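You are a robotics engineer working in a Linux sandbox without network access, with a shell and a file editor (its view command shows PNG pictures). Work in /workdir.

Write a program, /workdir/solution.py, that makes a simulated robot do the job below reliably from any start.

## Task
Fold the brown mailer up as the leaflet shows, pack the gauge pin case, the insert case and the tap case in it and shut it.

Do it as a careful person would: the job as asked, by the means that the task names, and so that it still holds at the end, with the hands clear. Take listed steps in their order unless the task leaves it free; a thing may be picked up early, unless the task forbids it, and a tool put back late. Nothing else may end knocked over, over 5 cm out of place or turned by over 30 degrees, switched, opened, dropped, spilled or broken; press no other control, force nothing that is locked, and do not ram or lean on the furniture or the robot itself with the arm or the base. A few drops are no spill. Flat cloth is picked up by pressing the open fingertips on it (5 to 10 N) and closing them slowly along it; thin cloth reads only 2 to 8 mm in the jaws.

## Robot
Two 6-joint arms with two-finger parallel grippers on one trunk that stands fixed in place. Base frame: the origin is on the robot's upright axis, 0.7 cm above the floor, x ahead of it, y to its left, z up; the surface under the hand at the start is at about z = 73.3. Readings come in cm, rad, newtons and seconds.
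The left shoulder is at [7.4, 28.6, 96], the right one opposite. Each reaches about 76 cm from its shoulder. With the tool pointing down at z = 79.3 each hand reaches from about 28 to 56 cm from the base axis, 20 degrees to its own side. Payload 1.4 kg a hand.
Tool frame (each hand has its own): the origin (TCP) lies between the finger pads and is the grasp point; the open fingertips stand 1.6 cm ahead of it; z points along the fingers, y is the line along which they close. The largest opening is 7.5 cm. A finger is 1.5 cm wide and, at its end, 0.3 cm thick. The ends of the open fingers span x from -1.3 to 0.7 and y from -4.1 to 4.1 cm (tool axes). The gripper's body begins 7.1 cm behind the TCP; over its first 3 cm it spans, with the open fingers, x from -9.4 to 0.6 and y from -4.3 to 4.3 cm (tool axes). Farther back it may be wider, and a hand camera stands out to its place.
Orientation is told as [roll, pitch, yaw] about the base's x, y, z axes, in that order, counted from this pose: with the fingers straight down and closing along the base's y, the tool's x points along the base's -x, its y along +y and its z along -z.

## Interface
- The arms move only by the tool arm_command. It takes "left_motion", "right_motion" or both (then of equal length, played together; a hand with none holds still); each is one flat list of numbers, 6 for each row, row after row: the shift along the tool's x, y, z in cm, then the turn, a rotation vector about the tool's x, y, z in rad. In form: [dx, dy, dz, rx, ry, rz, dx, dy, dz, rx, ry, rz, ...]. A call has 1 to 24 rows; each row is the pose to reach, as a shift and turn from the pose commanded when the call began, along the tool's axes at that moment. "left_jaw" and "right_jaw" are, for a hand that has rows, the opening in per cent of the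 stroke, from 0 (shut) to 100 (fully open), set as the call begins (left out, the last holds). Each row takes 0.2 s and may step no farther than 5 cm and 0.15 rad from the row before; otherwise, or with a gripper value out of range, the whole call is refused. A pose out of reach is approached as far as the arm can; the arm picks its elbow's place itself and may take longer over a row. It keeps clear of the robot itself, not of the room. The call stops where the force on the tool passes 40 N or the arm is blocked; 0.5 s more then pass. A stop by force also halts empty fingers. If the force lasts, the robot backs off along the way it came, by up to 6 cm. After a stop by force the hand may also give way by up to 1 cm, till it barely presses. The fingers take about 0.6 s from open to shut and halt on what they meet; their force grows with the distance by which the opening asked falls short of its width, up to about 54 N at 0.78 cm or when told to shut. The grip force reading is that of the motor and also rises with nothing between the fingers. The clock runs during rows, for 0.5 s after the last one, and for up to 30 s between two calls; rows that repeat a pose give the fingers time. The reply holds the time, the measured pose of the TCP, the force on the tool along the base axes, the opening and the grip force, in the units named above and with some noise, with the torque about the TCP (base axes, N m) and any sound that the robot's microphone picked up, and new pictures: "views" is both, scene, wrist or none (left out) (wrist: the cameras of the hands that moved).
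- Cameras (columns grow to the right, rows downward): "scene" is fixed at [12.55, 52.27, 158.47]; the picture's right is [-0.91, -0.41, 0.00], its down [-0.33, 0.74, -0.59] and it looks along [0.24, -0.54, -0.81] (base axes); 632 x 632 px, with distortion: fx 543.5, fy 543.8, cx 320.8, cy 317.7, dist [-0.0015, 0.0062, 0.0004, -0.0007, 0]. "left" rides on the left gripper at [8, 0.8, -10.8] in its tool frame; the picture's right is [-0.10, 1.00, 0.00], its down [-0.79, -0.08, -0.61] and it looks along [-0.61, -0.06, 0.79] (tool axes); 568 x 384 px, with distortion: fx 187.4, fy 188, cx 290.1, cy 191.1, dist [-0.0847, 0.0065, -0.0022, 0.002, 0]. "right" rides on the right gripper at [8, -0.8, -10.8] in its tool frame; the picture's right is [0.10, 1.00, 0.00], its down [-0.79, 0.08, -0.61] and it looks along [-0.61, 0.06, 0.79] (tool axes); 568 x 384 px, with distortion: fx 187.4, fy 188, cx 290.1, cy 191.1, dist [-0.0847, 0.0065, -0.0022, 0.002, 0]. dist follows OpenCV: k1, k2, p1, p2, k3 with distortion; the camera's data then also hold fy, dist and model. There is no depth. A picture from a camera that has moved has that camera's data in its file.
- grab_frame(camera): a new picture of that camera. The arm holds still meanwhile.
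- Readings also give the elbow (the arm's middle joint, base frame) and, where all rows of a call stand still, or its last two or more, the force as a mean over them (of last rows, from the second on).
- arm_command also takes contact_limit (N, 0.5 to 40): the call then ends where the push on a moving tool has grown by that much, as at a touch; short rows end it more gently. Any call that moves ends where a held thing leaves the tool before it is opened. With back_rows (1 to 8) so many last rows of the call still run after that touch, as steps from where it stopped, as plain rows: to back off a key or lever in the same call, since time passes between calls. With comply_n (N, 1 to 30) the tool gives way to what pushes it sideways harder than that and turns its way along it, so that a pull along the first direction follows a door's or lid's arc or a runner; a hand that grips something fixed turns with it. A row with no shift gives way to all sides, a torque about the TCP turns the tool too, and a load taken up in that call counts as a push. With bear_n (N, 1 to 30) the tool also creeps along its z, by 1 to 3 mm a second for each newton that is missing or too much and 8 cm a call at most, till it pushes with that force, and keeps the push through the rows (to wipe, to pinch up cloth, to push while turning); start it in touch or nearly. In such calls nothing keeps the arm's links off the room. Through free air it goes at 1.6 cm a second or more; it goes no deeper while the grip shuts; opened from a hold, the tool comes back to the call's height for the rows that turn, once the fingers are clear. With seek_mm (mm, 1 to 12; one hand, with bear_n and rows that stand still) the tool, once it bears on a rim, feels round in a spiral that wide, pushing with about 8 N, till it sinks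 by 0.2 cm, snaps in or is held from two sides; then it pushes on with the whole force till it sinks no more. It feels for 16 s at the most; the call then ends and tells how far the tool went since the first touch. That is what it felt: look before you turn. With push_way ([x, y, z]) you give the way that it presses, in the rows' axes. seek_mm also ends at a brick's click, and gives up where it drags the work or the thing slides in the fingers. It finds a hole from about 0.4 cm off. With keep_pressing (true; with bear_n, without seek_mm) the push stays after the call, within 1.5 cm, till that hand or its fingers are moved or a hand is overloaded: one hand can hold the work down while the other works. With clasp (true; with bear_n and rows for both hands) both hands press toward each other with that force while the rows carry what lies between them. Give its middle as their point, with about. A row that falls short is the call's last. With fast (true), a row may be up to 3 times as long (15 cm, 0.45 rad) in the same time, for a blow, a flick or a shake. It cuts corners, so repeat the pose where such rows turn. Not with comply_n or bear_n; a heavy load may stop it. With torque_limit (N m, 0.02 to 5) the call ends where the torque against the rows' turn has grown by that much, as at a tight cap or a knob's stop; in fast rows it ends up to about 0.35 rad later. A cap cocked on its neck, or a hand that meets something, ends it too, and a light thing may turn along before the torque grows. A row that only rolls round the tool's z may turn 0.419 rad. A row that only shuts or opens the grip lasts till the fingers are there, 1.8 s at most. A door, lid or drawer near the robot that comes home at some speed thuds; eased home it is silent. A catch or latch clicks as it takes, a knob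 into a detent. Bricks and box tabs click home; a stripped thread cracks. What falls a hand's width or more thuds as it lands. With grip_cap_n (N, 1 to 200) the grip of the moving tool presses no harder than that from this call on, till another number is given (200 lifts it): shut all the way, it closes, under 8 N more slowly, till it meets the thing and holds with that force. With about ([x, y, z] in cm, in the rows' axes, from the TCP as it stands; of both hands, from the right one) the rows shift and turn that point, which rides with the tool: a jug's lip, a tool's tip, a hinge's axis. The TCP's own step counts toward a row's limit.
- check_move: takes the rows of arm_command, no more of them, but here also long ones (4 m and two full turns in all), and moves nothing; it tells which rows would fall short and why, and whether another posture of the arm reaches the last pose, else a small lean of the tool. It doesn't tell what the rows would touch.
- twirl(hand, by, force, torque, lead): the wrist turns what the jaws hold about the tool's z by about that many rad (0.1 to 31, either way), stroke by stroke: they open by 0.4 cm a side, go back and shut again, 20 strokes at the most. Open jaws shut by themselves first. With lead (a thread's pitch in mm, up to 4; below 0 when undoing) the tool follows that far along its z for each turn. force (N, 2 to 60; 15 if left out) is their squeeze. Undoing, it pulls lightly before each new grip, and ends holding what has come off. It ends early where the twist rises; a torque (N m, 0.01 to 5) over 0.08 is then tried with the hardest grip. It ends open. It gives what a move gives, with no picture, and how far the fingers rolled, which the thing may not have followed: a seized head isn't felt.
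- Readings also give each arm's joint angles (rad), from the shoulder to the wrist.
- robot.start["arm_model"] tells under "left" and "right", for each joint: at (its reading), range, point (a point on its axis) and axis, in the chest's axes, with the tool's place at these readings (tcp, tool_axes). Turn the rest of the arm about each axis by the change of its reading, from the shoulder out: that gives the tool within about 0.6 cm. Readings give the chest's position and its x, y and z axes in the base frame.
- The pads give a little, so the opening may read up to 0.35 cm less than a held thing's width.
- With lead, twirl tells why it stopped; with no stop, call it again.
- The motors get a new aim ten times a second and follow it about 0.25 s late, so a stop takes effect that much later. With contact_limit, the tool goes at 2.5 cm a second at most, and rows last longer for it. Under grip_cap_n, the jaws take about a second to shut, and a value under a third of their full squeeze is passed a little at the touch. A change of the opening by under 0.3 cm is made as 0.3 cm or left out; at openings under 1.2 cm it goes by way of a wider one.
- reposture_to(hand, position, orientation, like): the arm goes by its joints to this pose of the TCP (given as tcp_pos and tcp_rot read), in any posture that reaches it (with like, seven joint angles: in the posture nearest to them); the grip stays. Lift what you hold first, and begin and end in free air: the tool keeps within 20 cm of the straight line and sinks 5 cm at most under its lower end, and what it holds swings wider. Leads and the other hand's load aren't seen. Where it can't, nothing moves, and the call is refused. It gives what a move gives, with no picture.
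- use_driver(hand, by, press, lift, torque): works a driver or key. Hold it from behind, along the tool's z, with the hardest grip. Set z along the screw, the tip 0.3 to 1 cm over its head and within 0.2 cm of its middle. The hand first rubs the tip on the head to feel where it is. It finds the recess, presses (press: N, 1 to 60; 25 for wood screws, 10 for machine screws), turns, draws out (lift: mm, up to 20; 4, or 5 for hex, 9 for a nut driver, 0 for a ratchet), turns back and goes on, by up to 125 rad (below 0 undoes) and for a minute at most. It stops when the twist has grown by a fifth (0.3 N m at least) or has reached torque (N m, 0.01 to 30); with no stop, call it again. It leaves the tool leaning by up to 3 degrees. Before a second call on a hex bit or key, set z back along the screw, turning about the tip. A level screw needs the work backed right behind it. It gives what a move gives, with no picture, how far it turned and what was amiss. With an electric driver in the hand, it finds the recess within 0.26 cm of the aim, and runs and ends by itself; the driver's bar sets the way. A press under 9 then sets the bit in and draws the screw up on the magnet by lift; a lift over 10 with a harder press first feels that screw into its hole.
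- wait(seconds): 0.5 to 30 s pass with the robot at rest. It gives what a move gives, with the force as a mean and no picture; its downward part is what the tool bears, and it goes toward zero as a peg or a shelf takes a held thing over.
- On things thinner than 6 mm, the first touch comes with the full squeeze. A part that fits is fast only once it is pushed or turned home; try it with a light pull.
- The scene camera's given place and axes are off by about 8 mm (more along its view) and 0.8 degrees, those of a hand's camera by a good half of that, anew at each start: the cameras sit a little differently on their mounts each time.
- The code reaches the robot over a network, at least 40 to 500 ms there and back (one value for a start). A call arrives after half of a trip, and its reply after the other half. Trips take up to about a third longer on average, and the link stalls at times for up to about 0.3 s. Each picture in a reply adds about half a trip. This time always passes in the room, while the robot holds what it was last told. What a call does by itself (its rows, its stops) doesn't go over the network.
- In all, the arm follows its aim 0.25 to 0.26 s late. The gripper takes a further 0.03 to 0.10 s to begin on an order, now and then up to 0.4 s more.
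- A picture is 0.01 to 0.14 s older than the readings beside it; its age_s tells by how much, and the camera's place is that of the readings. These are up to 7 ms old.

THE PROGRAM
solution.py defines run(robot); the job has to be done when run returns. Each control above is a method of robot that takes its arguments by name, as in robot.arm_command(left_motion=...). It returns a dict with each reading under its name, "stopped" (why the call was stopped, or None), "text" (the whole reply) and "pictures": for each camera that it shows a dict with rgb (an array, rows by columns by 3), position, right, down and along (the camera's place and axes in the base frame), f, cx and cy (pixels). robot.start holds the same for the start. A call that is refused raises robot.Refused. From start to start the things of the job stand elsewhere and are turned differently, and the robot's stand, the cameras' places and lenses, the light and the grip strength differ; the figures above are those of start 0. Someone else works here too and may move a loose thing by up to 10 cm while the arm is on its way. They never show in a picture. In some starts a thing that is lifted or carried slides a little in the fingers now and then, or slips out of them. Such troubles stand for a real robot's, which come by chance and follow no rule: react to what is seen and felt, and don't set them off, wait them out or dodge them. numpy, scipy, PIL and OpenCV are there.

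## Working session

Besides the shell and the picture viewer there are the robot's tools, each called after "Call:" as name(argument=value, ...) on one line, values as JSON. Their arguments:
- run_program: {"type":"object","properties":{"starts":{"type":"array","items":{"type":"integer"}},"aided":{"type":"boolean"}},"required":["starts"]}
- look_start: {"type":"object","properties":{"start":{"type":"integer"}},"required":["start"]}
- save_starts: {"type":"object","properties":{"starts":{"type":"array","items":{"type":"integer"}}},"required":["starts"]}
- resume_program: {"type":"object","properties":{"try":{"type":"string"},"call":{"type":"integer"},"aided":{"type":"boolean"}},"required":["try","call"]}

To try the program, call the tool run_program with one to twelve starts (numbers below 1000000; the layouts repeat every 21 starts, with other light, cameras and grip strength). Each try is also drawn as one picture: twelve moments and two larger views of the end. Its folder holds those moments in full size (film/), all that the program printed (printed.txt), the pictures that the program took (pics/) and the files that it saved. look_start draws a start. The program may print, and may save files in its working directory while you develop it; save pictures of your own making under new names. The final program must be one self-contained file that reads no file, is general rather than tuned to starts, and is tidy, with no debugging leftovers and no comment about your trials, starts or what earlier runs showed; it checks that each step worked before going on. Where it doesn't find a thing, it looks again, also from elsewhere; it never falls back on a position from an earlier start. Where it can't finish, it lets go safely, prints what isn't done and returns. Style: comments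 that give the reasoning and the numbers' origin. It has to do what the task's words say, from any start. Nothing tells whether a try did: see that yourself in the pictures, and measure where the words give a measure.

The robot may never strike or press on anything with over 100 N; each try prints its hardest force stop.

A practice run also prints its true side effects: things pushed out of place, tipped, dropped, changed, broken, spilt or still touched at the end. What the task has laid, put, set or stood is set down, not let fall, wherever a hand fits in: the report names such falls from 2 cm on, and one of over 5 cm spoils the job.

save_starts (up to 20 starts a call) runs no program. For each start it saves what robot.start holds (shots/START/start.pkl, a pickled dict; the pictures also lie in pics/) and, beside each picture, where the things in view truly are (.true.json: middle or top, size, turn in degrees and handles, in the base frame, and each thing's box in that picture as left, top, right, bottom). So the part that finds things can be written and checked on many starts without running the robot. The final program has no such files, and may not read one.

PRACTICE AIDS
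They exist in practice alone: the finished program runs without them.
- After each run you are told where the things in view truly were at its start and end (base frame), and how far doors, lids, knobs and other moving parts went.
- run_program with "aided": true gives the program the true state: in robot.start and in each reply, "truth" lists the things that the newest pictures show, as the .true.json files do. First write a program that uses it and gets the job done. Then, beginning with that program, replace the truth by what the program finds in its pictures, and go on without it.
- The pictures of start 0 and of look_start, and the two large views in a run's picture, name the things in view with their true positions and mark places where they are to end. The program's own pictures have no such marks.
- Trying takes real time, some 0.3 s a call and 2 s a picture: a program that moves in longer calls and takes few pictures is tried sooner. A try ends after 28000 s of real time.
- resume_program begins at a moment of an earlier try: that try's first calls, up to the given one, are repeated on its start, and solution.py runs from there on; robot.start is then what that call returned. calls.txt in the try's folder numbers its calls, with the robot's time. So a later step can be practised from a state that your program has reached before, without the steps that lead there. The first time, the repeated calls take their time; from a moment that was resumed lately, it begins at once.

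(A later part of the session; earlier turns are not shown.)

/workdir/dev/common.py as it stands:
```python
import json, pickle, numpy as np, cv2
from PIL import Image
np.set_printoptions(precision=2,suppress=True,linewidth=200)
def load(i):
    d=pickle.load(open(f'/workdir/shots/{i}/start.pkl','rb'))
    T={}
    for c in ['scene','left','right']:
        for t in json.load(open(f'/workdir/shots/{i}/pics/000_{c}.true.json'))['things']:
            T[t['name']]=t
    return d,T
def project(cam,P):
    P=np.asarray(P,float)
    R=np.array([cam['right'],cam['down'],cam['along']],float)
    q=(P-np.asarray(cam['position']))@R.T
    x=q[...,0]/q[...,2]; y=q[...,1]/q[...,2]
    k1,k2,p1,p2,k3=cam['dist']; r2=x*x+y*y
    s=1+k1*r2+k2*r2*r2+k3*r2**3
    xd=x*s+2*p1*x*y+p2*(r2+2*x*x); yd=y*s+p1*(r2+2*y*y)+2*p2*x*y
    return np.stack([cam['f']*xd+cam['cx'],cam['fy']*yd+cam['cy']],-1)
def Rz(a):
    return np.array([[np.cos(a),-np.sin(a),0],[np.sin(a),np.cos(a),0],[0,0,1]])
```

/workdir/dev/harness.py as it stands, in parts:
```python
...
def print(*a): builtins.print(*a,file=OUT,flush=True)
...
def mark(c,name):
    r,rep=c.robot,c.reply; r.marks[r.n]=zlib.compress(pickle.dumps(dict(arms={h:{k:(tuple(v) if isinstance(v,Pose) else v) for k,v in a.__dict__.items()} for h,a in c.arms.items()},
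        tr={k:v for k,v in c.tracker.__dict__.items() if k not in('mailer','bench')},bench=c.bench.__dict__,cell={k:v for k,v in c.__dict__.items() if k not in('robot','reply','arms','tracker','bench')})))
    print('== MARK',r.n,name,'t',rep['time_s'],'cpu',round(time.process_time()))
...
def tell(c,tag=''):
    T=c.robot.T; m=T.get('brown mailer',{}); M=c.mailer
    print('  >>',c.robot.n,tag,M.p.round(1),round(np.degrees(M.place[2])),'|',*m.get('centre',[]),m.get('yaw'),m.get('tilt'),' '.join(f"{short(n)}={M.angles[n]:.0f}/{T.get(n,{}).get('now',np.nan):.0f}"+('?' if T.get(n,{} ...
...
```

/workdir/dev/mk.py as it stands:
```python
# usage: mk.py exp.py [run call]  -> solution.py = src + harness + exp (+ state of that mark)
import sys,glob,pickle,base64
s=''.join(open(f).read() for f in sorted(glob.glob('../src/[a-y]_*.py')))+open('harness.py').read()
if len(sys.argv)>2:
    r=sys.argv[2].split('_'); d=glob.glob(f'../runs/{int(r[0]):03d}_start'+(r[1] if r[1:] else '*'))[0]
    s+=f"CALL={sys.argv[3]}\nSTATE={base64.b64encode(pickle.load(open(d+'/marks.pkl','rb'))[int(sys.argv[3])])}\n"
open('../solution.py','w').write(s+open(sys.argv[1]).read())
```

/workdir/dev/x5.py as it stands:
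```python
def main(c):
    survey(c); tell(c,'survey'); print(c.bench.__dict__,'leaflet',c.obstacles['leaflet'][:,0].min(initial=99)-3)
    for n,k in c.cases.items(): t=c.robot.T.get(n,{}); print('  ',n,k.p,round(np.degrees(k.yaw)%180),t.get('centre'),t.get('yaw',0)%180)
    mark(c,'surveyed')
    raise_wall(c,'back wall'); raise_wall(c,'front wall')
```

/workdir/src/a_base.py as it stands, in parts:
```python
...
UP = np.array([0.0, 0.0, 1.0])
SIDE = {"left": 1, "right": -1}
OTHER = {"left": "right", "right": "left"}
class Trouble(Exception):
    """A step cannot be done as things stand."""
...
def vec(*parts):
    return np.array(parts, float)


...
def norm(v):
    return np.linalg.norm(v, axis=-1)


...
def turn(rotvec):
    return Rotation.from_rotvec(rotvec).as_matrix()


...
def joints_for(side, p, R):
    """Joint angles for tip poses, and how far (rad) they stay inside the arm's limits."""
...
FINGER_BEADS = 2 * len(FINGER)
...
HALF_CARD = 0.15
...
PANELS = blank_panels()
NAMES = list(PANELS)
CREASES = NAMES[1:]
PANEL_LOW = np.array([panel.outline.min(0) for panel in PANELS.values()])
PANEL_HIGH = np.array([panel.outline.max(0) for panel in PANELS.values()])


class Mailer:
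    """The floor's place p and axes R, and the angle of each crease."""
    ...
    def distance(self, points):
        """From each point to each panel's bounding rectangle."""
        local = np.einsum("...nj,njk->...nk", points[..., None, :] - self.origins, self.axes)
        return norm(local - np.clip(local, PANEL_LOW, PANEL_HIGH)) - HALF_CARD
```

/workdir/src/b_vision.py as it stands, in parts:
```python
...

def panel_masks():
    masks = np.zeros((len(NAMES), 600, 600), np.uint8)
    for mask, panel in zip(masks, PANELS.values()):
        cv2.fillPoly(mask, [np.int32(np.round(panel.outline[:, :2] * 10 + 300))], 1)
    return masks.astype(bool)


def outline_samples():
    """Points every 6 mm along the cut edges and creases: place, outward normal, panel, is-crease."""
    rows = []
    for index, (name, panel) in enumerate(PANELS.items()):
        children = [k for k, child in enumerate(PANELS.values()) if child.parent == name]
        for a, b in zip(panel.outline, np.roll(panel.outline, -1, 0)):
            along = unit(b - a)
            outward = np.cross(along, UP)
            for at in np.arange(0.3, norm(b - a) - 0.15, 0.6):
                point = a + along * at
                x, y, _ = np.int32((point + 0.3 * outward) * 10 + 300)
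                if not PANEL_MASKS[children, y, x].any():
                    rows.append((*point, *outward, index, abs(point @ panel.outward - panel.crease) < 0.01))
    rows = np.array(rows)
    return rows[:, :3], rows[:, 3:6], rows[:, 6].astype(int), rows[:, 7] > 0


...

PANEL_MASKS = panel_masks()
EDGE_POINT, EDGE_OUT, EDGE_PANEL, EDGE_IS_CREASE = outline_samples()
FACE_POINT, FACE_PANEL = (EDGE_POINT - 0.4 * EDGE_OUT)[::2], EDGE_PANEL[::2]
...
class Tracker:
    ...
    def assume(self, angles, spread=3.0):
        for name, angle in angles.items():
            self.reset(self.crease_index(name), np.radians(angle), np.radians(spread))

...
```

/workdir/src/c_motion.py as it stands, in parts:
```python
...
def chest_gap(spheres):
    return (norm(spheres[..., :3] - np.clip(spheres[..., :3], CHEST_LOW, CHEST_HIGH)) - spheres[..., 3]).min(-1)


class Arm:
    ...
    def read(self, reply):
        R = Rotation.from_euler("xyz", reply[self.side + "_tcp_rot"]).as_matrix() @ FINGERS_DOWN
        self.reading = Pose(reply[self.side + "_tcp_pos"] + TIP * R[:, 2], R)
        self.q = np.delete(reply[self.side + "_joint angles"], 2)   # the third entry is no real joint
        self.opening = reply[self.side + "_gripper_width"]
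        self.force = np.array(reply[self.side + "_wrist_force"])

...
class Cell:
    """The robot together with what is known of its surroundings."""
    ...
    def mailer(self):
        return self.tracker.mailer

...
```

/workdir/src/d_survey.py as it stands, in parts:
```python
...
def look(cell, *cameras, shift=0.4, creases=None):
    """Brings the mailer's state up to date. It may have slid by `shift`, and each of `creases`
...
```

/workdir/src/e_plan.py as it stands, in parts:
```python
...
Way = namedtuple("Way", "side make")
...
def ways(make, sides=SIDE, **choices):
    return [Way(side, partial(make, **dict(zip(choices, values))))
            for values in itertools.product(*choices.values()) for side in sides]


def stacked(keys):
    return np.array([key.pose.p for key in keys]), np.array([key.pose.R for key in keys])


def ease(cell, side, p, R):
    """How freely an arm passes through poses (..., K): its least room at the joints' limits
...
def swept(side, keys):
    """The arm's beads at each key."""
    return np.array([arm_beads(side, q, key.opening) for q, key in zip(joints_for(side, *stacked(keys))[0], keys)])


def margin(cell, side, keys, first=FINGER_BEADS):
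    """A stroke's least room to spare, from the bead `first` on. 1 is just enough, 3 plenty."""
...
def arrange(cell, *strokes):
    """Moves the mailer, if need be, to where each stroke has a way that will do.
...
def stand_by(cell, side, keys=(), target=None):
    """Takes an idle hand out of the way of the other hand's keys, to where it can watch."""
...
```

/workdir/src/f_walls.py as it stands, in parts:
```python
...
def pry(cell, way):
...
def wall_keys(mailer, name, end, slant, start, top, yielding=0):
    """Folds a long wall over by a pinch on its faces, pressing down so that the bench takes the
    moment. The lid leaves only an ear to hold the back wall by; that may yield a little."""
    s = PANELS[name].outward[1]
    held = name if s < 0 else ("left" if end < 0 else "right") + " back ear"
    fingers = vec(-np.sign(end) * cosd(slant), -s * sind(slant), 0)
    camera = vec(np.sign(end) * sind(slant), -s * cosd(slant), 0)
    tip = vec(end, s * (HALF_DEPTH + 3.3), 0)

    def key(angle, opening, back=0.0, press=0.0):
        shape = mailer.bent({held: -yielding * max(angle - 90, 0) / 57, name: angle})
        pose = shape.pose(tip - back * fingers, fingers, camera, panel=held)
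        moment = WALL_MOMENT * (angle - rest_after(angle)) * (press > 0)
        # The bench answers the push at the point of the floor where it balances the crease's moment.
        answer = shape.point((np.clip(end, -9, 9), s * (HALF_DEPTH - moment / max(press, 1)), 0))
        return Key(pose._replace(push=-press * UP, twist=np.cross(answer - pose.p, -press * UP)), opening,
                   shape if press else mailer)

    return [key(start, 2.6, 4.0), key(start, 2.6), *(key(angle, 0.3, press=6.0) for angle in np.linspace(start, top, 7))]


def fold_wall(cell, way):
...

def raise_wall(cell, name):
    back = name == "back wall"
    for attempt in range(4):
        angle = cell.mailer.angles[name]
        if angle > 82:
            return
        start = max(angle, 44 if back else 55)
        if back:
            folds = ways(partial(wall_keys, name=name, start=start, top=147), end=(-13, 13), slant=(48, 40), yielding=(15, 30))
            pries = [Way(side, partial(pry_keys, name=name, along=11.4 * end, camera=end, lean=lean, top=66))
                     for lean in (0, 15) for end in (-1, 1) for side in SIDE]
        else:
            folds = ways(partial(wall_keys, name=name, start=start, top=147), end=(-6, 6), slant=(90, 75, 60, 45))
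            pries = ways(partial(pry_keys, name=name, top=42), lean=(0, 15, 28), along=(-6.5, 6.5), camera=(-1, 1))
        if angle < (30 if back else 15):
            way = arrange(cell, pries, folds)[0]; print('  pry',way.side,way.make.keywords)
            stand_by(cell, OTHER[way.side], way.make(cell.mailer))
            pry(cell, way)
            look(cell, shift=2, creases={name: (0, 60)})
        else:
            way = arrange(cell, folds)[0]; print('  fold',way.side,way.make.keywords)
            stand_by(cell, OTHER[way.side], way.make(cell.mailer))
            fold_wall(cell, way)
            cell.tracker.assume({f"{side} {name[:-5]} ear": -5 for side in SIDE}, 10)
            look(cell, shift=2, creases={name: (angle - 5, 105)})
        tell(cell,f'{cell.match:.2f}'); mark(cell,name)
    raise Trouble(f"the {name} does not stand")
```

```bash
cd /workdir/dev; cat fmap.py m1.py; cat > t.py <<'E'
exec(open('env.py').read())
from common import load
d,T=load(3)
class R: start=d
c=Cell(R); c.bench.edge=20; c.bench.z=74
def why(side,keys,first=FINGER_BEADS):
    q,room=joints_for(side,*stacked(keys))
    print(' room',room, 'ease',ease(c,side,*stacked(keys)))
    for sp,k,qq in zip(swept(side,keys),keys,q):
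        s=sp[first:]; D=np.c_[k.mailer.distance(s[:,:3]),s[:,2]-c.bench.z]-s[:,3:]; i,j=np.unravel_index(D.argmin(),D.shape)
        print('  ',np.degrees(qq).round(),round(D.min(),1),i+first,(NAMES+['bench'])[j],chest_gap(sp).round(1))
if __name__=='__main__':
  m=Mailer(vec(42,0,74.15),turn(np.radians(-90)*UP),{'back wall':42})
  for w in ways(partial(wall_keys, name='back wall', start=44, top=147),['left'], end=(-13,), slant=(48, 40), yielding=(30,)):
    why(w.side,w.make(m))
E
python t.py
```

```text
exec(open('env.py').read())
ZT=74.0
def M0(a=None): return Mailer(np.zeros(3),np.eye(3),a)
def placed(poses,x,y,yaw):
    R=turn(np.radians(yaw)*UP); return np.array([p.p for p in poses])@R.T+vec(x,y,ZT+.15), R@np.array([p.R for p in poses])
def room(h,poses,x,y,yaw,other=None):
    q,r=joints_for(h,*placed(poses,x,y,yaw)); r=r.min()
    if len(q)>1 and abs(np.diff(q[:,5])).max()>3: r=-1
    if r<0: return r
    b=arm_beads(h,q,3)[:,FINGER_BEADS:]; c,ra=b[...,:3],b[...,3]
    g=min((c[...,2]-ra-ZT).min()+1,(norm(c-np.clip(c,CHEST_LOW,CHEST_HIGH))-ra).min()-1)
    if other:
        q2,r2=joints_for(OTHER[h],*placed(other,x,y,yaw)); r=min(r,r2.min()); o=arm_beads(OTHER[h],q2,1)
        g=min(g,(norm(c[:,:,None]-o[:,None,:,:3])-ra[:,:,None]-o[:,None,:,3]).min()-1.5)
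    return min(r,g/10)
def show(tag,f,xs=(34,40,46,52),ys=(-8,0,8),yaws=range(-270,90,10)):
    print(tag); print('        '+''.join('|' if w%90==0 else ' ' for w in yaws),'(first',yaws[0],')')
    for x in xs:
        print(f'{x:3d}     '+'   '.join(''.join('.' if r<0.0 else str(min(9,int(r*20))) for r in [f(x,y,w) for w in yaws]) for y in ys))
def why(h,p,x,y,yaw):
    q,r=joints_for(h,*placed([p],x,y,yaw)); q=q[0]; b=arm_beads(h,q,1)[FINGER_BEADS:]; c,ra=b[...,:3],b[...,3]
    d={**{f'{i+1}-':q[i]-Q_LOW[i] for i in range(6)},**{f'{i+1}+':Q_HIGH[i]-q[i] for i in range(6)},'far':r[0]+1e-6,'tab':((c[...,2]-ra-ZT).min()+1)/10,'ch':((norm(c-np.clip(c,CHEST_LOW,CHEST_HIGH))-ra).min()-1)/10}
    k=min(d,key=d.get); return f'{k:>3}{np.degrees(d[k]):4.0f}' if d[k]<.15 else '     ok'
exec(open('fmap.py').read())
def thumb(sx,sy,cam,x=11.3,top=50,lean=0): return [M0().pose(vec(sx*x,sy*4.6,0)+3.2*vec(0,sy*cosd(r),sind(r)),(-cam*np.tan(np.radians(lean)),sy*sind(r),-cosd(r)),(cam,0,0)) for r in (-3,top/3,top/1.5,top)]
def pinch(sx,sy,A,g=45,x=12.6,r=3.2):
    n='back wall' if sy>0 else 'front wall'
    return [M0({n:a}).pose((sx*x,sy*(5.4+r),0),(-sx*cosd(g),-sy*sind(g),0),(sx*sind(g),-sy*cosd(g),0),panel=n) for a in np.linspace(*A,4)]
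def sh(tag,V): show(tag,lambda x,y,w:max(room('left',t,x,y,w) for t in V),xs=(34,38,42,46,50),ys=(-20,-10,0,10,20),yaws=range(-130,0,10))
sh('back thumb 45',[thumb(-1,1,-1,top=45,lean=l) for l in (0,15)])
sh('back thumb 68',[thumb(-1,1,-1,top=68,lean=l) for l in (0,15)])
sh('back pinch 42-147',[pinch(-1,1,(42,147),g) for g in (42,50)])
sh('back pinch 48-120',[pinch(-1,1,(48,120),g) for g in (35,50)])
sh('back pinch 72-147',[pinch(-1,1,(72,147),g) for g in (42,50)])
sh('front thumb 40',[thumb(-1,-1,-1,x,top=40,lean=l) for l in (0,15,30) for x in (7,-7)])
sh('front pinch 55-147',[pinch(-1,-1,(55,147),g,x) for g in (45,60,75,90) for x in (7,-7)])
 room [-0.94 -0.74 -0.74 -0.21  0.59  0.68  0.49  0.31  0.13] ease -9.386313032780933
   [  5.  91.  14. 118.  44. -85.] 3.3 45 left lid wing 4.7
   [  8.  92.  14. 114.  42. -81.] 0.9 45 left lid wing 4.3
   [  8.  92.  14. 114.  42. -81.] 0.6 45 left lid wing 4.3
   [  9.  87.  14. 100.  44. -79.] -1.1 41 left lid wing 5.2
   [ 10.  54.  74.  54.  47. -76.] -1.4 41 left lid wing 10.9
   [ 11.  40. 100.  27.  50. -79.] -1.3 41 left lid wing 13.1
   [ 13.  33. 116.   9.  53. -90.] -0.8 41 left lid wing 14.0
   [  15.   29.  129.  -10.   58. -100.] -0.3 41 left lid wing 14.5
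   [  19.   30.  141.  -32.   66. -110.] -0.4 37 left lid wing 10.5
 room [-0.8  -0.62 -0.62 -0.08  0.64  0.63  0.41  0.21  0.03] ease -8.047395185720205
   [  3.  92.  14. 118.  38. -87.] 3.6 54 bench 4.5
   [  6.  93.  14. 113.  36. -83.] 1.1 45 left lid wing 4.2
   [  6.  93.  14. 113.  36. -83.] 0.8 45 left lid wing 4.2
   [  7.  82.  27.  92.  37. -80.] -0.2 41 left lid wing 6.1
   [  7.  55.  77.  51.  39. -78.] -0.2 41 left lid wing 10.9
   [  8.  42. 101.  26.  41. -82.] -0.2 41 left lid wing 12.8
   [  9.  36. 113.  12.  44. -95.] 0.1 41 left lid wing 13.7
   [  11.   32.  125.   -4.   49. -106.] 0.6 41 left lid wing 14.2
   [  15.   30.  137.  -23.   56. -116.] 0.6 37 left lid wing 12.8
```

```bash
cd /workdir/dev; python - <<'E'
import re
a=open('../src/a_base.py').read(); b=open('../src/b_vision.py').read()
i=b.index('def panel_masks'); j=b.index('def outline_samples')
b=b[:i]+b[j:]; b=b.replace('PANEL_MASKS = panel_masks()\n','')
a=a.replace('''PANEL_LOW = np.array([panel.outline.min(0) for panel in PANELS.values()])
PANEL_HIGH = np.array([panel.outline.max(0) for panel in PANELS.values()])
''','''# Maps of the blank at 1 mm a cell, with its origin at cell 300: each panel, and the distance to it.
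PANEL_MASKS = np.array([cv2.fillPoly(np.zeros((600, 600), np.uint8), [np.int32(panel.outline[:, :2] * 10 + 300.5)], 1)
                        for panel in PANELS.values()]) > 0
PANEL_AWAY = np.array([cv2.distanceTransform(np.uint8(~mask), cv2.DIST_L2, 5) / 10 for mask in PANEL_MASKS])
''')
a=a.replace('''        """From each point to each panel's bounding rectangle."""
''','''        """From each point to each panel."""
''').replace('''        return norm(local - np.clip(local, PANEL_LOW, PANEL_HIGH)) - HALF_CARD''','''        x, y = np.moveaxis(np.clip(local[..., :2] * 10 + 300.5, 0, 599).astype(int), -1, 0)
        aside = PANEL_AWAY[np.arange(len(NAMES)), y, x] + np.maximum(abs(local[..., :2]).max(-1) - 30, 0)
        return np.hypot(aside, local[..., 2]) - HALF_CARD''')
open('../src/a_base.py','w').write(a); open('../src/b_vision.py','w').write(b)
E
cat >> t.py <<'E'
def show(tag,angles,options,xs=(34,38,42,46,50),ys=(-16,-8,0,8,16),yaws=range(-130,-9,10)):
    print(tag); print('    '+'   '.join([''.join('|' if w==-90 else ' ' for w in yaws)]*len(ys)))
    for x in xs:
        print(f'{x:3d} '+'   '.join(''.join('.' if r<0 else str(int(r)) for r in [max(margin(c,w.side,w.make(Mailer(vec(x,y,74.15),turn(np.radians(a)*UP),angles))) for w in options) for a in yaws]) for y in ys))
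E
sed -i "s/^if __name__=='__main__':/if 0:/" t.py; mv t.py rm.py
cat > t.py <<'E'
exec(open('rm.py').read())
for st,top in ((33,147),(44,147),(44,120),(66,147)):
  show(f'back {st}-{top}',{'back wall':32,'front wall':87},ways(partial(wall_keys,name='back wall',start=st,top=top),['left'],end=(-13,),slant=(45,40),yielding=(0,15)))
E
time python t.py
```

```text
back 33-147
        |               |               |               |               |        
 34 .............   .............   .............   .............   .............
 38 .............   .............   .............   .............   .............
 42 ......1......   ......0......   .............   .............   .............
 46 .......11111.   .......10011.   .......0..01.   ...........0.   ............0
 50 .......111110   .......111110   ........11111   ........11111   .........0011
back 44-147
        |               |               |               |               |        
 34 .............   .............   .............   .............   .............
 38 .....0.......   .....0.......   .............   .............   .............
 42 ......1......   ......0......   .............   .............   .............
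 46 ......111111.   ......110011.   .......1..01.   .......0...00   ............0
 50 .......111110   .......111111   .......111111   ........11111   ........00011
back 44-120
        |               |               |               |               |        
 34 .....110.....   .....110.....   .....010.....   ......1......   .......0.....
 38 .....1111....   .....1111....   ......111....   ......010....   .......00....
 42 ......11110..   ......11110..   ......11110..   .......1110..   ........10...
 46 ......1111110   ......111111.   .......11111.   .......111110   ........11110
 50 .......111111   .......111111   .......111111   ........11111   ........01111
back 66-147
        |               |               |               |               |        
 34 ...10........   ...1.........   ...0.........   ....0........   .............
 38 ....10.......   ....10.......   ....1........   .....0.......   .............
 42 ....011......   ....110......   .....1.......   .....1.......   ......0......
 46 .....1111110.   .....1110010.   .....111..00.   ......10...0.   ......00.....
 50 ......1111110   ......1111111   ......1111111   ......1111111   .......110011
real	0m15.684s
user	0m15.762s
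sys	0m0.096s
```

```bash
cd /workdir/dev; cat > t.py <<'E'
exec(open('rm.py').read())
for st,top,y in ((40,147,30),(40,147,45),(40,147,60)):
  show(f'back {st}-{top} {y}',{'back wall':32,'front wall':87},ways(partial(wall_keys,name='back wall',start=st,top=top),['left'],end=(-13,),slant=(45,38),yielding=(y,)))
m=Mailer(vec(38,-8,74.15),turn(np.radians(-60)*UP),{'back wall':32})
why('left',wall_keys(m,'back wall',-13,40,40,147,45))
E
time python t.py; cat top3.py; python top3.py | tail -30
```

```text
back 40-147 30
        |               |               |               |               |        
 34 .....20......   .....10......   ......0......   .............   .............
 38 .....221.....   .....021.....   ......10.....   .......0.....   .............
 42 ......2220...   ......2210...   ......0210...   .......100...   ........00...
 46 ......222221.   ......122221.   .......22221.   .......021110   ........01110
 50 .......222220   .......222221   .......222221   ........22221   .........2221
back 40-147 45
        |               |               |               |               |        
 34 .....221.....   .....221.....   ......21.....   ......00.....   .............
 38 .....22221...   .....02221...   ......2221...   .......210...   ........00...
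 42 ......22221..   ......22221..   ......022220.   .......12110.   ........1110.
 46 ......222221.   ......122221.   .......22221.   .......022210   ........02210
 50 .......222220   .......222221   .......222221   ........22221   .........2221
back 40-147 60
        |               |               |               |               |        
 34 .....2221....   .....1221....   ......221....   ......021....   ........1....
 38 .....222220..   .....022220..   ......12210..   .......1210..   ........110..
 42 ......22221..   ......22221..   ......022220.   .......12110.   ........0210.
 46 ......222221.   ......122221.   .......22221.   .......022210   ........02210
 50 .......222220   .......222221   .......222221   ........22221   .........2221
 room [0.39 0.41 0.41 0.64 0.65 0.51 0.5  0.53 0.61] ease 3.939584239554481
   [  6.  45. 110.  18.  25. -25.] 2.9 54 bench 12.4
   [ 11.  47. 113.   2.  26. -13.] 1.1 45 left lid wing 12.1
   [ 11.  47. 113.   2.  26. -13.] 0.7 41 left lid wing 12.1
   [ 16.  35. 126. -12.  39. -14.] 0.7 41 left lid wing 13.5
   [ 23.  27. 138. -24.  54. -17.] 0.7 41 left lid wing 12.0
   [ 31.  22. 146. -34.  68. -24.] 0.7 41 left lid wing 8.3
   [ 36.  21. 147. -32.  74. -44.] 1.1 41 left lid wing 7.5
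   [ 43.  20. 145. -26.  84. -61.] 1.3 37 left lid wing 7.2
   [ 52.  22. 140. -18.  99. -74.] 1.6 37 left lid wing 5.5
exec(open('env.py').read())
from common import load
ims=[]
class R: pass
for i in list(range(21))+[40,61,82]:
    d,T=load(i); R.start=d; c=Cell(R); t=c.tracker; m=T['brown mailer']; z=m['centre'][2]-.15; t.reset(t.AT['bench'],z,.1); t.reset(t.AT['place'],[*m['centre'][:2],np.radians(m['yaw'])],1)
    V=mkviews(t,d); v=[v for v in V if v.name=='scene'][0]; find_bench_edge(t,V); find_leaflet(c,v)
    X,Y=np.meshgrid(np.arange(95,10,-.5),np.arange(55,-50,-.5),indexing='ij'); im=sample(v.rgb,v.project(np.dstack([X,Y,0*X+z])))
    px=lambda p:(int((55-p[1])*2),int((95-p[0])*2))
    cv2.line(im,px((c.bench.edge+50*c.bench.slope,50)),px((c.bench.edge-50*c.bench.slope,-50)),(255,0,0))
    for p in c.obstacles['leaflet'][::6]: cv2.circle(im,px(p-[3,0,0,0]),1,(0,0,255))
    o=[]
    for n in CASES:
        ok=find_case(c,V,n)
        if ok and n in T: k=c.cases[n]; o+=[f"{c.match:.2f} {norm(k.p[:2]-T[n]['centre'][:2]):4.1f} {(np.degrees(k.yaw)-T[n]['yaw']+90)%180-90:3.0f} |"]
        else: o+=[f'{c.match:.2f}   --  {int(n in T)}  |']
    print(i,c.bench.edge,*o)
    cv2.putText(im,str(i),(2,12),0,.45,(255,255,255)); ims.append(im)
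sheet(ims,6)
0 22.5 0.38  2.9  -4 | 0.40  1.5   4 | 0.22  1.1  -6 |
1 23.5 0.28  0.8   1 | 0.34  1.2   5 | 0.42  0.5   0 |
2 20.5 0.36  0.5   1 | 0.31  1.6  -2 | 0.29  1.5   2 |
3 30.5 0.21  2.2   1 | 0.18   --  1  | 0.23  2.6   0 |
4 17.0 0.23  0.8   1 | 0.27  0.2   0 | 0.30  1.6   3 |
5 31.0 0.22  2.7  -0 | 0.39  1.3   1 | 0.24  2.4  -2 |
6 17.0 0.23  2.5   3 | 0.48  1.8   3 | 0.24  4.0   4 |
7 17.0 0.33  2.6   4 | 0.13   --  1  | 0.33  2.3   0 |
8 32.5 0.37 55.0 -69 | 0.26  2.1  -2 | 0.23 44.8 -61 |
9 18.5 0.28  1.4   1 | 0.44  0.4  -0 | 0.20   --  1  |
10 19.5 0.27  3.4   1 | 0.20   --  1  | 0.19   --  1  |
11 32.0 0.34  0.8   0 | 0.12   --  1  | 0.32  0.6   1 |
12 24.0 0.42  0.8  -1 | 0.30  2.0   1 | 0.27  1.9   2 |
13 16.5 0.26  2.4   7 | 0.42  2.1   2 | 0.26  0.9  -1 |
14 31.5 0.22  1.5  -1 | 0.40  0.7  -0 | 0.33  0.6   0 |
15 27.5 0.15   --  1  | 0.24  1.1  -1 | 0.25  2.8  -0 |
16 21.5 0.49  2.3  -0 | 0.27  1.9  -0 | 0.28  3.8   1 |
17 22.0 0.32  2.3  -0 | 0.18   --  1  | 0.27  3.0   1 |
18 25.5 0.29  1.3   2 | 0.38  6.0   4 | 0.25  0.9  -2 |
19 34.0 0.63  1.1   1 | 0.30  1.7   1 | 0.26  6.0  -1 |
20 26.5 0.36  1.8   2 | 0.26  3.0   1 | 0.21  3.0  -2 |
40 33.5 0.55  3.9   0 | 0.40  1.9  -0 | 0.29  4.7  -3 |
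61 33.0 0.38  2.4   0 | 0.53  3.6  -1 | 0.16   --  1  |
82 33.5 0.67  1.5   1 | 0.28  1.5   1 | 0.18   --  1  |
real	0m7.332s
user	0m7.347s
sys	0m0.108s
```

```bash
cd /workdir/dev; python - <<'E'
f='../src/f_walls.py'; s=open(f).read()
s=s[:s.index('def raise_wall(')]+'''def wall_pries(name):
    if name == "front wall":
        return ways(partial(pry_keys, name=name, top=42), lean=(0, 15, 28), along=(-6.5, 6.5), camera=(-1, 1))
    # The back wall's only free edge is in the notch between its ear and the lid.
    return [Way(side, partial(pry_keys, name=name, along=10.3 * end, camera=end, lean=lean, top=62))
            for lean in (0, 15) for end in (-1, 1) for side in SIDE]


def wall_folds(name, angle):
    make = partial(wall_keys, name=name, top=147)
    if name == "front wall":
        return ways(make, start=[max(angle, 50)], end=(-6, 6), slant=(90, 75, 60, 45))
    return ways(make, start=[max(angle, 36)], yielding=(30, 45), end=(-12.5, 12.5), slant=(45, 38))


def start_wall(cell, name):
    for attempt in range(4):
        if cell.mailer.angles[name] > (15 if name == "front wall" else 26):
            return
        way = arrange(cell, wall_pries(name), wall_folds("back wall", 0), wall_folds("front wall", 0))[0]; print('  pry',way.side,way.make.keywords)
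        stand_by(cell, OTHER[way.side], way.make(cell.mailer))
        pry(cell, way)
        look(cell, shift=2, creases={name: (0, 60)})
        tell(cell,f'{cell.match:.2f}'); mark(cell,name)
    raise Trouble(f"the {name} does not come off the bench")


def raise_wall(cell, name):
    for attempt in range(3):
        angle = cell.mailer.angles[name]
        if angle > 82:
            return
        way = arrange(cell, wall_folds(name, angle))[0]; print('  fold',way.side,way.make.keywords)
        stand_by(cell, OTHER[way.side], way.make(cell.mailer))
        fold_wall(cell, way)
        cell.tracker.assume({f"{side} {name[:-5]} ear": -5 for side in SIDE}, 10)
        look(cell, shift=2, creases={name: (angle - 5, 105)})
        tell(cell,f'{cell.match:.2f}'); mark(cell,name)
    raise Trouble(f"the {name} does not stand")


def raise_walls(cell):
    # In this order neither wall is in the way of the hand that works on the other.
    start_wall(cell, "back wall")
    start_wall(cell, "front wall")
    raise_wall(cell, "front wall")
    raise_wall(cell, "back wall")
'''
s=s.replace('HALF_DEPTH + 3.3','HALF_DEPTH + 3.6')
open(f,'w').write(s)
E
sed -i "s/    raise_wall(c,'back wall'); raise_wall(c,'front wall')/    raise_walls(c)/" x5.py
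python mk.py x5.py; for s in 3 10; do time python dry.py $s; grep -v ' at \[' ../tmp/out.txt | tail -n +7; done
```

```text
  drag [  41.93    0.72 -110.05] [  48.      0.   -142.51] goal [  48.      0.   -142.51]
  >> 31 dragged 0.97 [48.  -0.1 74.5] -142 | None None 
  pry right {'name': 'back wall', 'along': 10.3, 'camera': 1, 'lean': 0, 'top': 62}
  >> 42 top [48.  -0.1 74.5] -143 | None None 
  >> 48 0.96 [48.1 -0.1 74.5] -143 | None None BW=39/nan?
== MARK 48 back wall t 64.69999999999999 cpu 6
  pry right {'name': 'front wall', 'top': 42, 'lean': 15, 'along': -6.5, 'camera': -1}
  >> 57 top [48.1 -0.2 74.5] -143 | None None BW=39/nan?
  >> 63 0.95 [48.1 -0.2 74.5] -143 | None None FW=23/nan? BW=39/nan?
== MARK 63 front wall t 77.09999999999998 cpu 8
  fold right {'name': 'front wall', 'top': 147, 'start': 50, 'end': 6, 'slant': 60}
  >> 71 in [48.2 -0.2 74.5] -143 | None None FW=23/nan? BW=39/nan?
  >> 74 half [48.2 -0.2 74.5] -143 | None None FW=23/nan? BW=39/nan?
  >> 77 top [48.2 -0.2 74.5] -143 | None None FW=23/nan? BW=39/nan?
  >> 84 0.92 [48.2 -0.3 74.5] -143 | None None FW=84/nan? BW=39/nan? RFE=-4/nan? LFE=-6/nan?
== MARK 84 front wall t 101.39999999999998 cpu 10
  fold right {'name': 'back wall', 'top': 147, 'start': np.float64(38.53086127123669), 'yielding': 30, 'end': 12.5, 'slant': 38}
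  >> 94 in [48.2 -0.3 74.5] -142 | None None FW=84/nan? BW=38/nan? RFE=-4/nan? LFE=-6/nan?
  >> 97 half [48.2 -0.3 74.5] -142 | None None FW=84/nan? BW=38/nan? RFE=-4/nan? LFE=-6/nan?
  >> 100 top [48.2 -0.3 74.5] -142 | None None FW=84/nan? BW=38/nan? RFE=-4/nan? LFE=-6/nan?
  >> 107 0.92 [48.3 -0.3 74.5] -142 | None None FW=84/nan? BW=84/nan? RFE=-4/nan? LFE=-7/nan?
== MARK 107 back wall t 130.1 cpu 12
== MARK 107 end t 130.1 cpu 12
  drag [ 42.33   4.83 -71.02] [ 44.  12. -30.] goal [ 44.  12. -30.]
  >> 31 dragged 0.98 [44.1 12.  74. ] -30 | None None 
  pry left {'name': 'back wall', 'along': -10.3, 'camera': -1, 'lean': 0, 'top': 62}
  >> 41 top [44.1 12.1 74. ] -30 | None None 
  >> 47 0.97 [44.1 12.1 74.1] -30 | None None BW=39/nan?
== MARK 47 back wall t 61.40000000000001 cpu 6
  drag [ 44.13  12.1  -29.96] [  47.21   10.38 -104.45] goal [  48.     12.   -127.51]
  >> 57 dragged 0.95 [47.2 10.4 74.1] -105 | None None BW=39/nan?
  drag [  47.24   10.37 -104.52] [  48.     12.   -127.51] goal [  48.     12.   -127.51]
  >> 67 dragged 0.97 [48.  12.  74.1] -128 | None None BW=39/nan?
  pry right {'name': 'front wall', 'top': 42, 'lean': 28, 'along': -6.5, 'camera': -1}
  >> 77 top [48.1 11.9 74.1] -128 | None None BW=39/nan?
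  >> 83 0.96 [48.1 11.9 74.1] -128 | None None FW=23/nan? BW=39/nan?
== MARK 83 front wall t 96.90000000000002 cpu 13
  fold right {'name': 'front wall', 'top': 147, 'start': 50, 'end': 6, 'slant': 60}
  >> 92 in [48.2 11.9 74.1] -128 | None None FW=23/nan? BW=39/nan?
  >> 95 half [48.2 11.9 74.1] -128 | None None FW=23/nan? BW=39/nan?
  >> 98 top [48.2 11.9 74.1] -128 | None None FW=23/nan? BW=39/nan?
  >> 105 0.95 [48.2 11.8 74.1] -128 | None None FW=84/nan? BW=39/nan? RFE=-5/nan? LFE=-5/nan?
== MARK 105 front wall t 119.50000000000004 cpu 15
  fold right {'name': 'back wall', 'top': 147, 'start': np.float64(39.18546268452593), 'yielding': 30, 'end': 12.5, 'slant': 38}
  >> 113 in [48.3 11.8 74.1] -128 | None None FW=84/nan? BW=39/nan? RFE=-5/nan? LFE=-5/nan?
  >> 116 half [48.3 11.8 74.1] -128 | None None FW=84/nan? BW=39/nan? RFE=-5/nan? LFE=-5/nan?
  >> 119 top [48.3 11.8 74.1] -128 | None None FW=84/nan? BW=39/nan? RFE=-5/nan? LFE=-5/nan?
  >> 126 0.88 [48.4 11.8 74.1] -128 | None None FW=84/nan? BW=84/nan? RFE=-5/nan? RBE=-3/nan? LFE=-5/nan? LBE=-4/nan?
== MARK 126 back wall t 144.80000000000007 cpu 17
== MARK 126 end t 144.80000000000007 cpu 17
real	0m9.572s
user	0m12.185s
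sys	0m0.147s

real	0m14.247s
user	0m17.121s
sys	0m0.117s
```

Call:
run_program(starts=[3,14], aided=true)

```text
start 3: the program ran to its end; ended at 142 s after 104 calls; force stops 0; side effects: none; picture: runs/020_start3/film.png
truly, at the start (base frame, cm): brown mailer middle [42.0, 0.8, 74.2], turned -110.0 degrees; gauge pin case middle [44.8, -24.6, 74.9], turned -126.0 degrees; brown mailer inside top [42.4, 0.6, 74.4], turned -110.0 degrees; insert case middle [55.7, 45.8, 74.9], turned -39.0 degrees; tap case middle [61.0, -29.6, 74.9], turned -155.0 degrees; brown mailer front wall middle [34.2, 3.6, 74.2], turned to 0.0 degrees (shut 90.0, open 0.0); brown mailer left front ear middle [38.4, 14.7, 74.2], turned to -0.0 degrees (shut 90.0, open 0.0); brown mailer right front ear middle [30.3, -7.6, 74.2], turned to -0.0 degrees (shut 90.0, open 0.0); brown mailer left outer wall middle [46.4, 12.8, 74.2], turned to -0.0 degrees (shut 90.0, open 0.0); brown mailer left wall top middle [47.5, 15.8, 74.2], turned to 0.0 degrees (shut 90.0, open 0.0); brown mailer right outer wall middle [37.7, -11.2, 74.2], turned to -0.0 degrees (shut 90.0, open 0.0); brown mailer left inner wall middle [48.6, 18.8, 74.2], turned to 0.0 degrees (shut 90.0, open 0.0); brown mailer right wall top middle [36.6, -14.3, 74.2], turned to 0.0 degrees (shut 90.0, open 0.0); brown mailer back wall middle [49.8, -2.1, 74.2], turned to -0.0 degrees (shut 90.0, open 0.0); brown mailer right inner wall middle [35.5, -17.2, 74.2], turned to 0.0 degrees (shut 90.0, open 0.0); brown mailer left back ear middle [53.7, 9.1, 74.2], turned to 0.0 degrees (shut 90.0, open 0.0)
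truly, at the end (base frame, cm): brown mailer middle [47.3, -2.0, 74.2], turned -131.0 degrees; gauge pin case middle [44.8, -24.6, 74.9], turned -126.0 degrees; brown mailer inside top [47.6, -2.2, 74.4], turned -131.0 degrees; insert case middle [55.7, 45.8, 74.9], turned -39.0 degrees; tap case middle [61.0, -29.6, 74.9], turned -155.0 degrees; brown mailer right outer wall middle [38.9, -11.5, 74.2], turned to -0.0 degrees (shut 90.0, open 0.0); brown mailer right wall top middle [36.8, -14.0, 74.2], turned to 0.0 degrees (shut 90.0, open 0.0); brown mailer right back ear middle [45.6, -16.3, 74.3], turned to 0.4 degrees (shut 90.0, open 0.0); brown mailer right inner wall middle [34.7, -16.3, 74.2], turned to -0.0 degrees (shut 90.0, open 0.0); brown mailer right front ear middle [33.4, -5.5, 74.2], turned to 0.2 degrees (shut 90.0, open 0.0); brown mailer back wall middle [53.6, -7.5, 74.2], turned to 0.2 degrees (shut 90.0, open 0.0); brown mailer front wall middle [41.1, 3.5, 74.2], turned to 0.0 degrees (shut 90.0, open 0.0); brown mailer right lid wing middle [52.6, -21.0, 74.2], turned to 0.1 degrees (shut 90.0, open 0.0); brown mailer lid middle [59.7, -12.8, 74.2], turned to -0.3 degrees (shut 90.0, open 0.0); brown mailer left outer wall middle [55.8, 7.6, 74.2], turned to 0.0 degrees (shut 90.0, open 0.0); brown mailer left back ear middle [61.3, 1.5, 74.2], turned to 0.0 degrees (shut 90.0, open 0.0)
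truly, parts that move: brown mailer front wall turns from 90 (shut) to 0 (open) degrees: 0 at the start, 0 to 0 on the way, 0 at the end; brown mailer left front ear turns from 90 (shut) to 0 (open) degrees: -0 at the start, -0 to 0.1 on the way, 0.1 at the end; brown mailer right front ear turns from 90 (shut) to 0 (open) degrees: -0 at the start, -0 to 0.2 on the way, 0.2 at the end; brown mailer left outer wall turns from 90 (shut) to 0 (open) degrees: -0 at the start, -0 to -0 on the way, 0 at the end; brown mailer left wall top turns from 90 (shut) to 0 (open) degrees: 0 at the start, 0 to 0 on the way, 0 at the end; brown mailer right outer wall turns from 90 (shut) to 0 (open) degrees: -0 at the start, -0 to -0 on the way, -0 at the end; brown mailer left inner wall turns from 90 (shut) to 0 (open) degrees: 0 at the start, 0 to 0 on the way, 0 at the end; brown mailer right wall top turns from 90 (shut) to 0 (open) degrees: 0 at the start, 0 to 0 on the way, 0 at the end

start 14: the program ran to its end; ended at 230 s after 114 calls; force stops 0; side effects: none; picture: runs/020_start14/film.png
truly, at the start (base frame, cm): brown mailer middle [46.9, -3.1, 74.6], turned -109.0 degrees; gauge pin case middle [39.8, -37.7, 75.3], turned 148.0 degrees; brown mailer inside top [47.3, -3.3, 74.8], turned -109.0 degrees; insert case middle [55.3, 27.9, 75.3], turned -166.0 degrees; tap case middle [50.8, -49.3, 75.3], turned 100.0 degrees; brown mailer right inner wall middle [40.6, -21.2, 74.6], turned to 0.0 degrees (shut 90.0, open 0.0); brown mailer right wall top middle [41.6, -18.2, 74.6], turned to 0.0 degrees (shut 90.0, open 0.0); brown mailer right front ear middle [35.3, -11.6, 74.6], turned to -0.0 degrees (shut 90.0, open 0.0); brown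 mailer right outer wall middle [42.7, -15.2, 74.6], turned to -0.0 degrees (shut 90.0, open 0.0); brown mailer front wall middle [39.1, -0.4, 74.6], turned to 0.0 degrees (shut 90.0, open 0.0); brown mailer left front ear middle [43.1, 10.8, 74.6], turned to -0.0 degrees (shut 90.0, open 0.0); brown mailer right back ear middle [50.7, -17.0, 74.6], turned to 0.0 degrees (shut 90.0, open 0.0); brown mailer left outer wall middle [51.1, 8.9, 74.6], turned to -0.0 degrees (shut 90.0, open 0.0); brown mailer left wall top middle [52.2, 12.0, 74.6], turned to 0.0 degrees (shut 90.0, open 0.0); brown mailer right lid wing middle [58.9, -18.8, 74.6], turned to 0.0 degrees (shut 90.0, open 0.0); brown mailer left inner wall middle [53.2, 15.0, 74.6], turned to 0.0 degrees (shut 90.0, open 0.0)
truly, at the end (base frame, cm): brown mailer middle [47.3, -3.9, 74.6], turned -123.0 degrees; gauge pin case middle [39.8, -37.7, 75.3], turned 148.0 degrees; brown mailer inside top [47.7, -4.2, 74.8], turned -123.0 degrees; insert case middle [55.3, 27.9, 75.3], turned -166.0 degrees; tap case middle [50.8, -49.3, 75.3], turned 100.0 degrees; brown mailer right outer wall middle [40.4, -14.6, 74.6], turned to -0.0 degrees (shut 90.0, open 0.0); brown mailer right back ear middle [47.7, -18.3, 75.1], turned to 0.6 degrees (shut 90.0, open 0.0); brown mailer right wall top middle [38.6, -17.3, 74.6], turned to 0.1 degrees (shut 90.0, open 0.0); brown mailer right inner wall middle [36.9, -20.0, 74.6], turned to 0.0 degrees (shut 90.0, open 0.0); brown mailer right front ear middle [34.0, -9.4, 74.6], turned to 0.3 degrees (shut 90.0, open 0.0); brown mailer back wall middle [54.3, -8.5, 75.1], turned to 10.5 degrees (shut 90.0, open 0.0); brown mailer right lid wing middle [55.1, -21.9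, 76.5], turned to -0.3 degrees (shut 90.0, open 0.0); brown mailer front wall middle [40.4, 0.6, 74.6], turned to 0.1 degrees (shut 90.0, open 0.0); brown mailer lid middle [61.0, -12.8, 76.5], turned to -1.0 degrees (shut 90.0, open 0.0); brown mailer left back ear middle [60.6, 1.6, 75.1], turned to 0.0 degrees (shut 90.0, open 0.0); brown mailer left outer wall middle [54.3, 6.7, 74.6], turned to 0.0 degrees (shut 90.0, open 0.0)
truly, parts that move: brown mailer right inner wall turns from 90 (shut) to 0 (open) degrees: 0 at the start, 0 to 0 on the way, 0 at the end; brown mailer right wall top turns from 90 (shut) to 0 (open) degrees: 0 at the start, 0 to 0.1 on the way, 0.1 at the end; brown mailer right front ear turns from 90 (shut) to 0 (open) degrees: -0 at the start, -0 to 0.3 on the way, 0.3 at the end; brown mailer right outer wall turns from 90 (shut) to 0 (open) degrees: -0 at the start, -0 to 0.1 on the way, -0 at the end; brown mailer front wall turns from 90 (shut) to 0 (open) degrees: 0 at the start, 0 to 0.2 on the way, 0.1 at the end; brown mailer left front ear turns from 90 (shut) to 0 (open) degrees: -0 at the start, -0 to -0 on the way, -0 at the end; brown mailer right back ear turns from 90 (shut) to 0 (open) degrees: 0 at the start, 0 to 3.2 on the way, 0.6 at the end; brown mailer left outer wall turns from 90 (shut) to 0 (open) degrees: -0 at the start, -0 to -0 on the way, 0 at the end
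```

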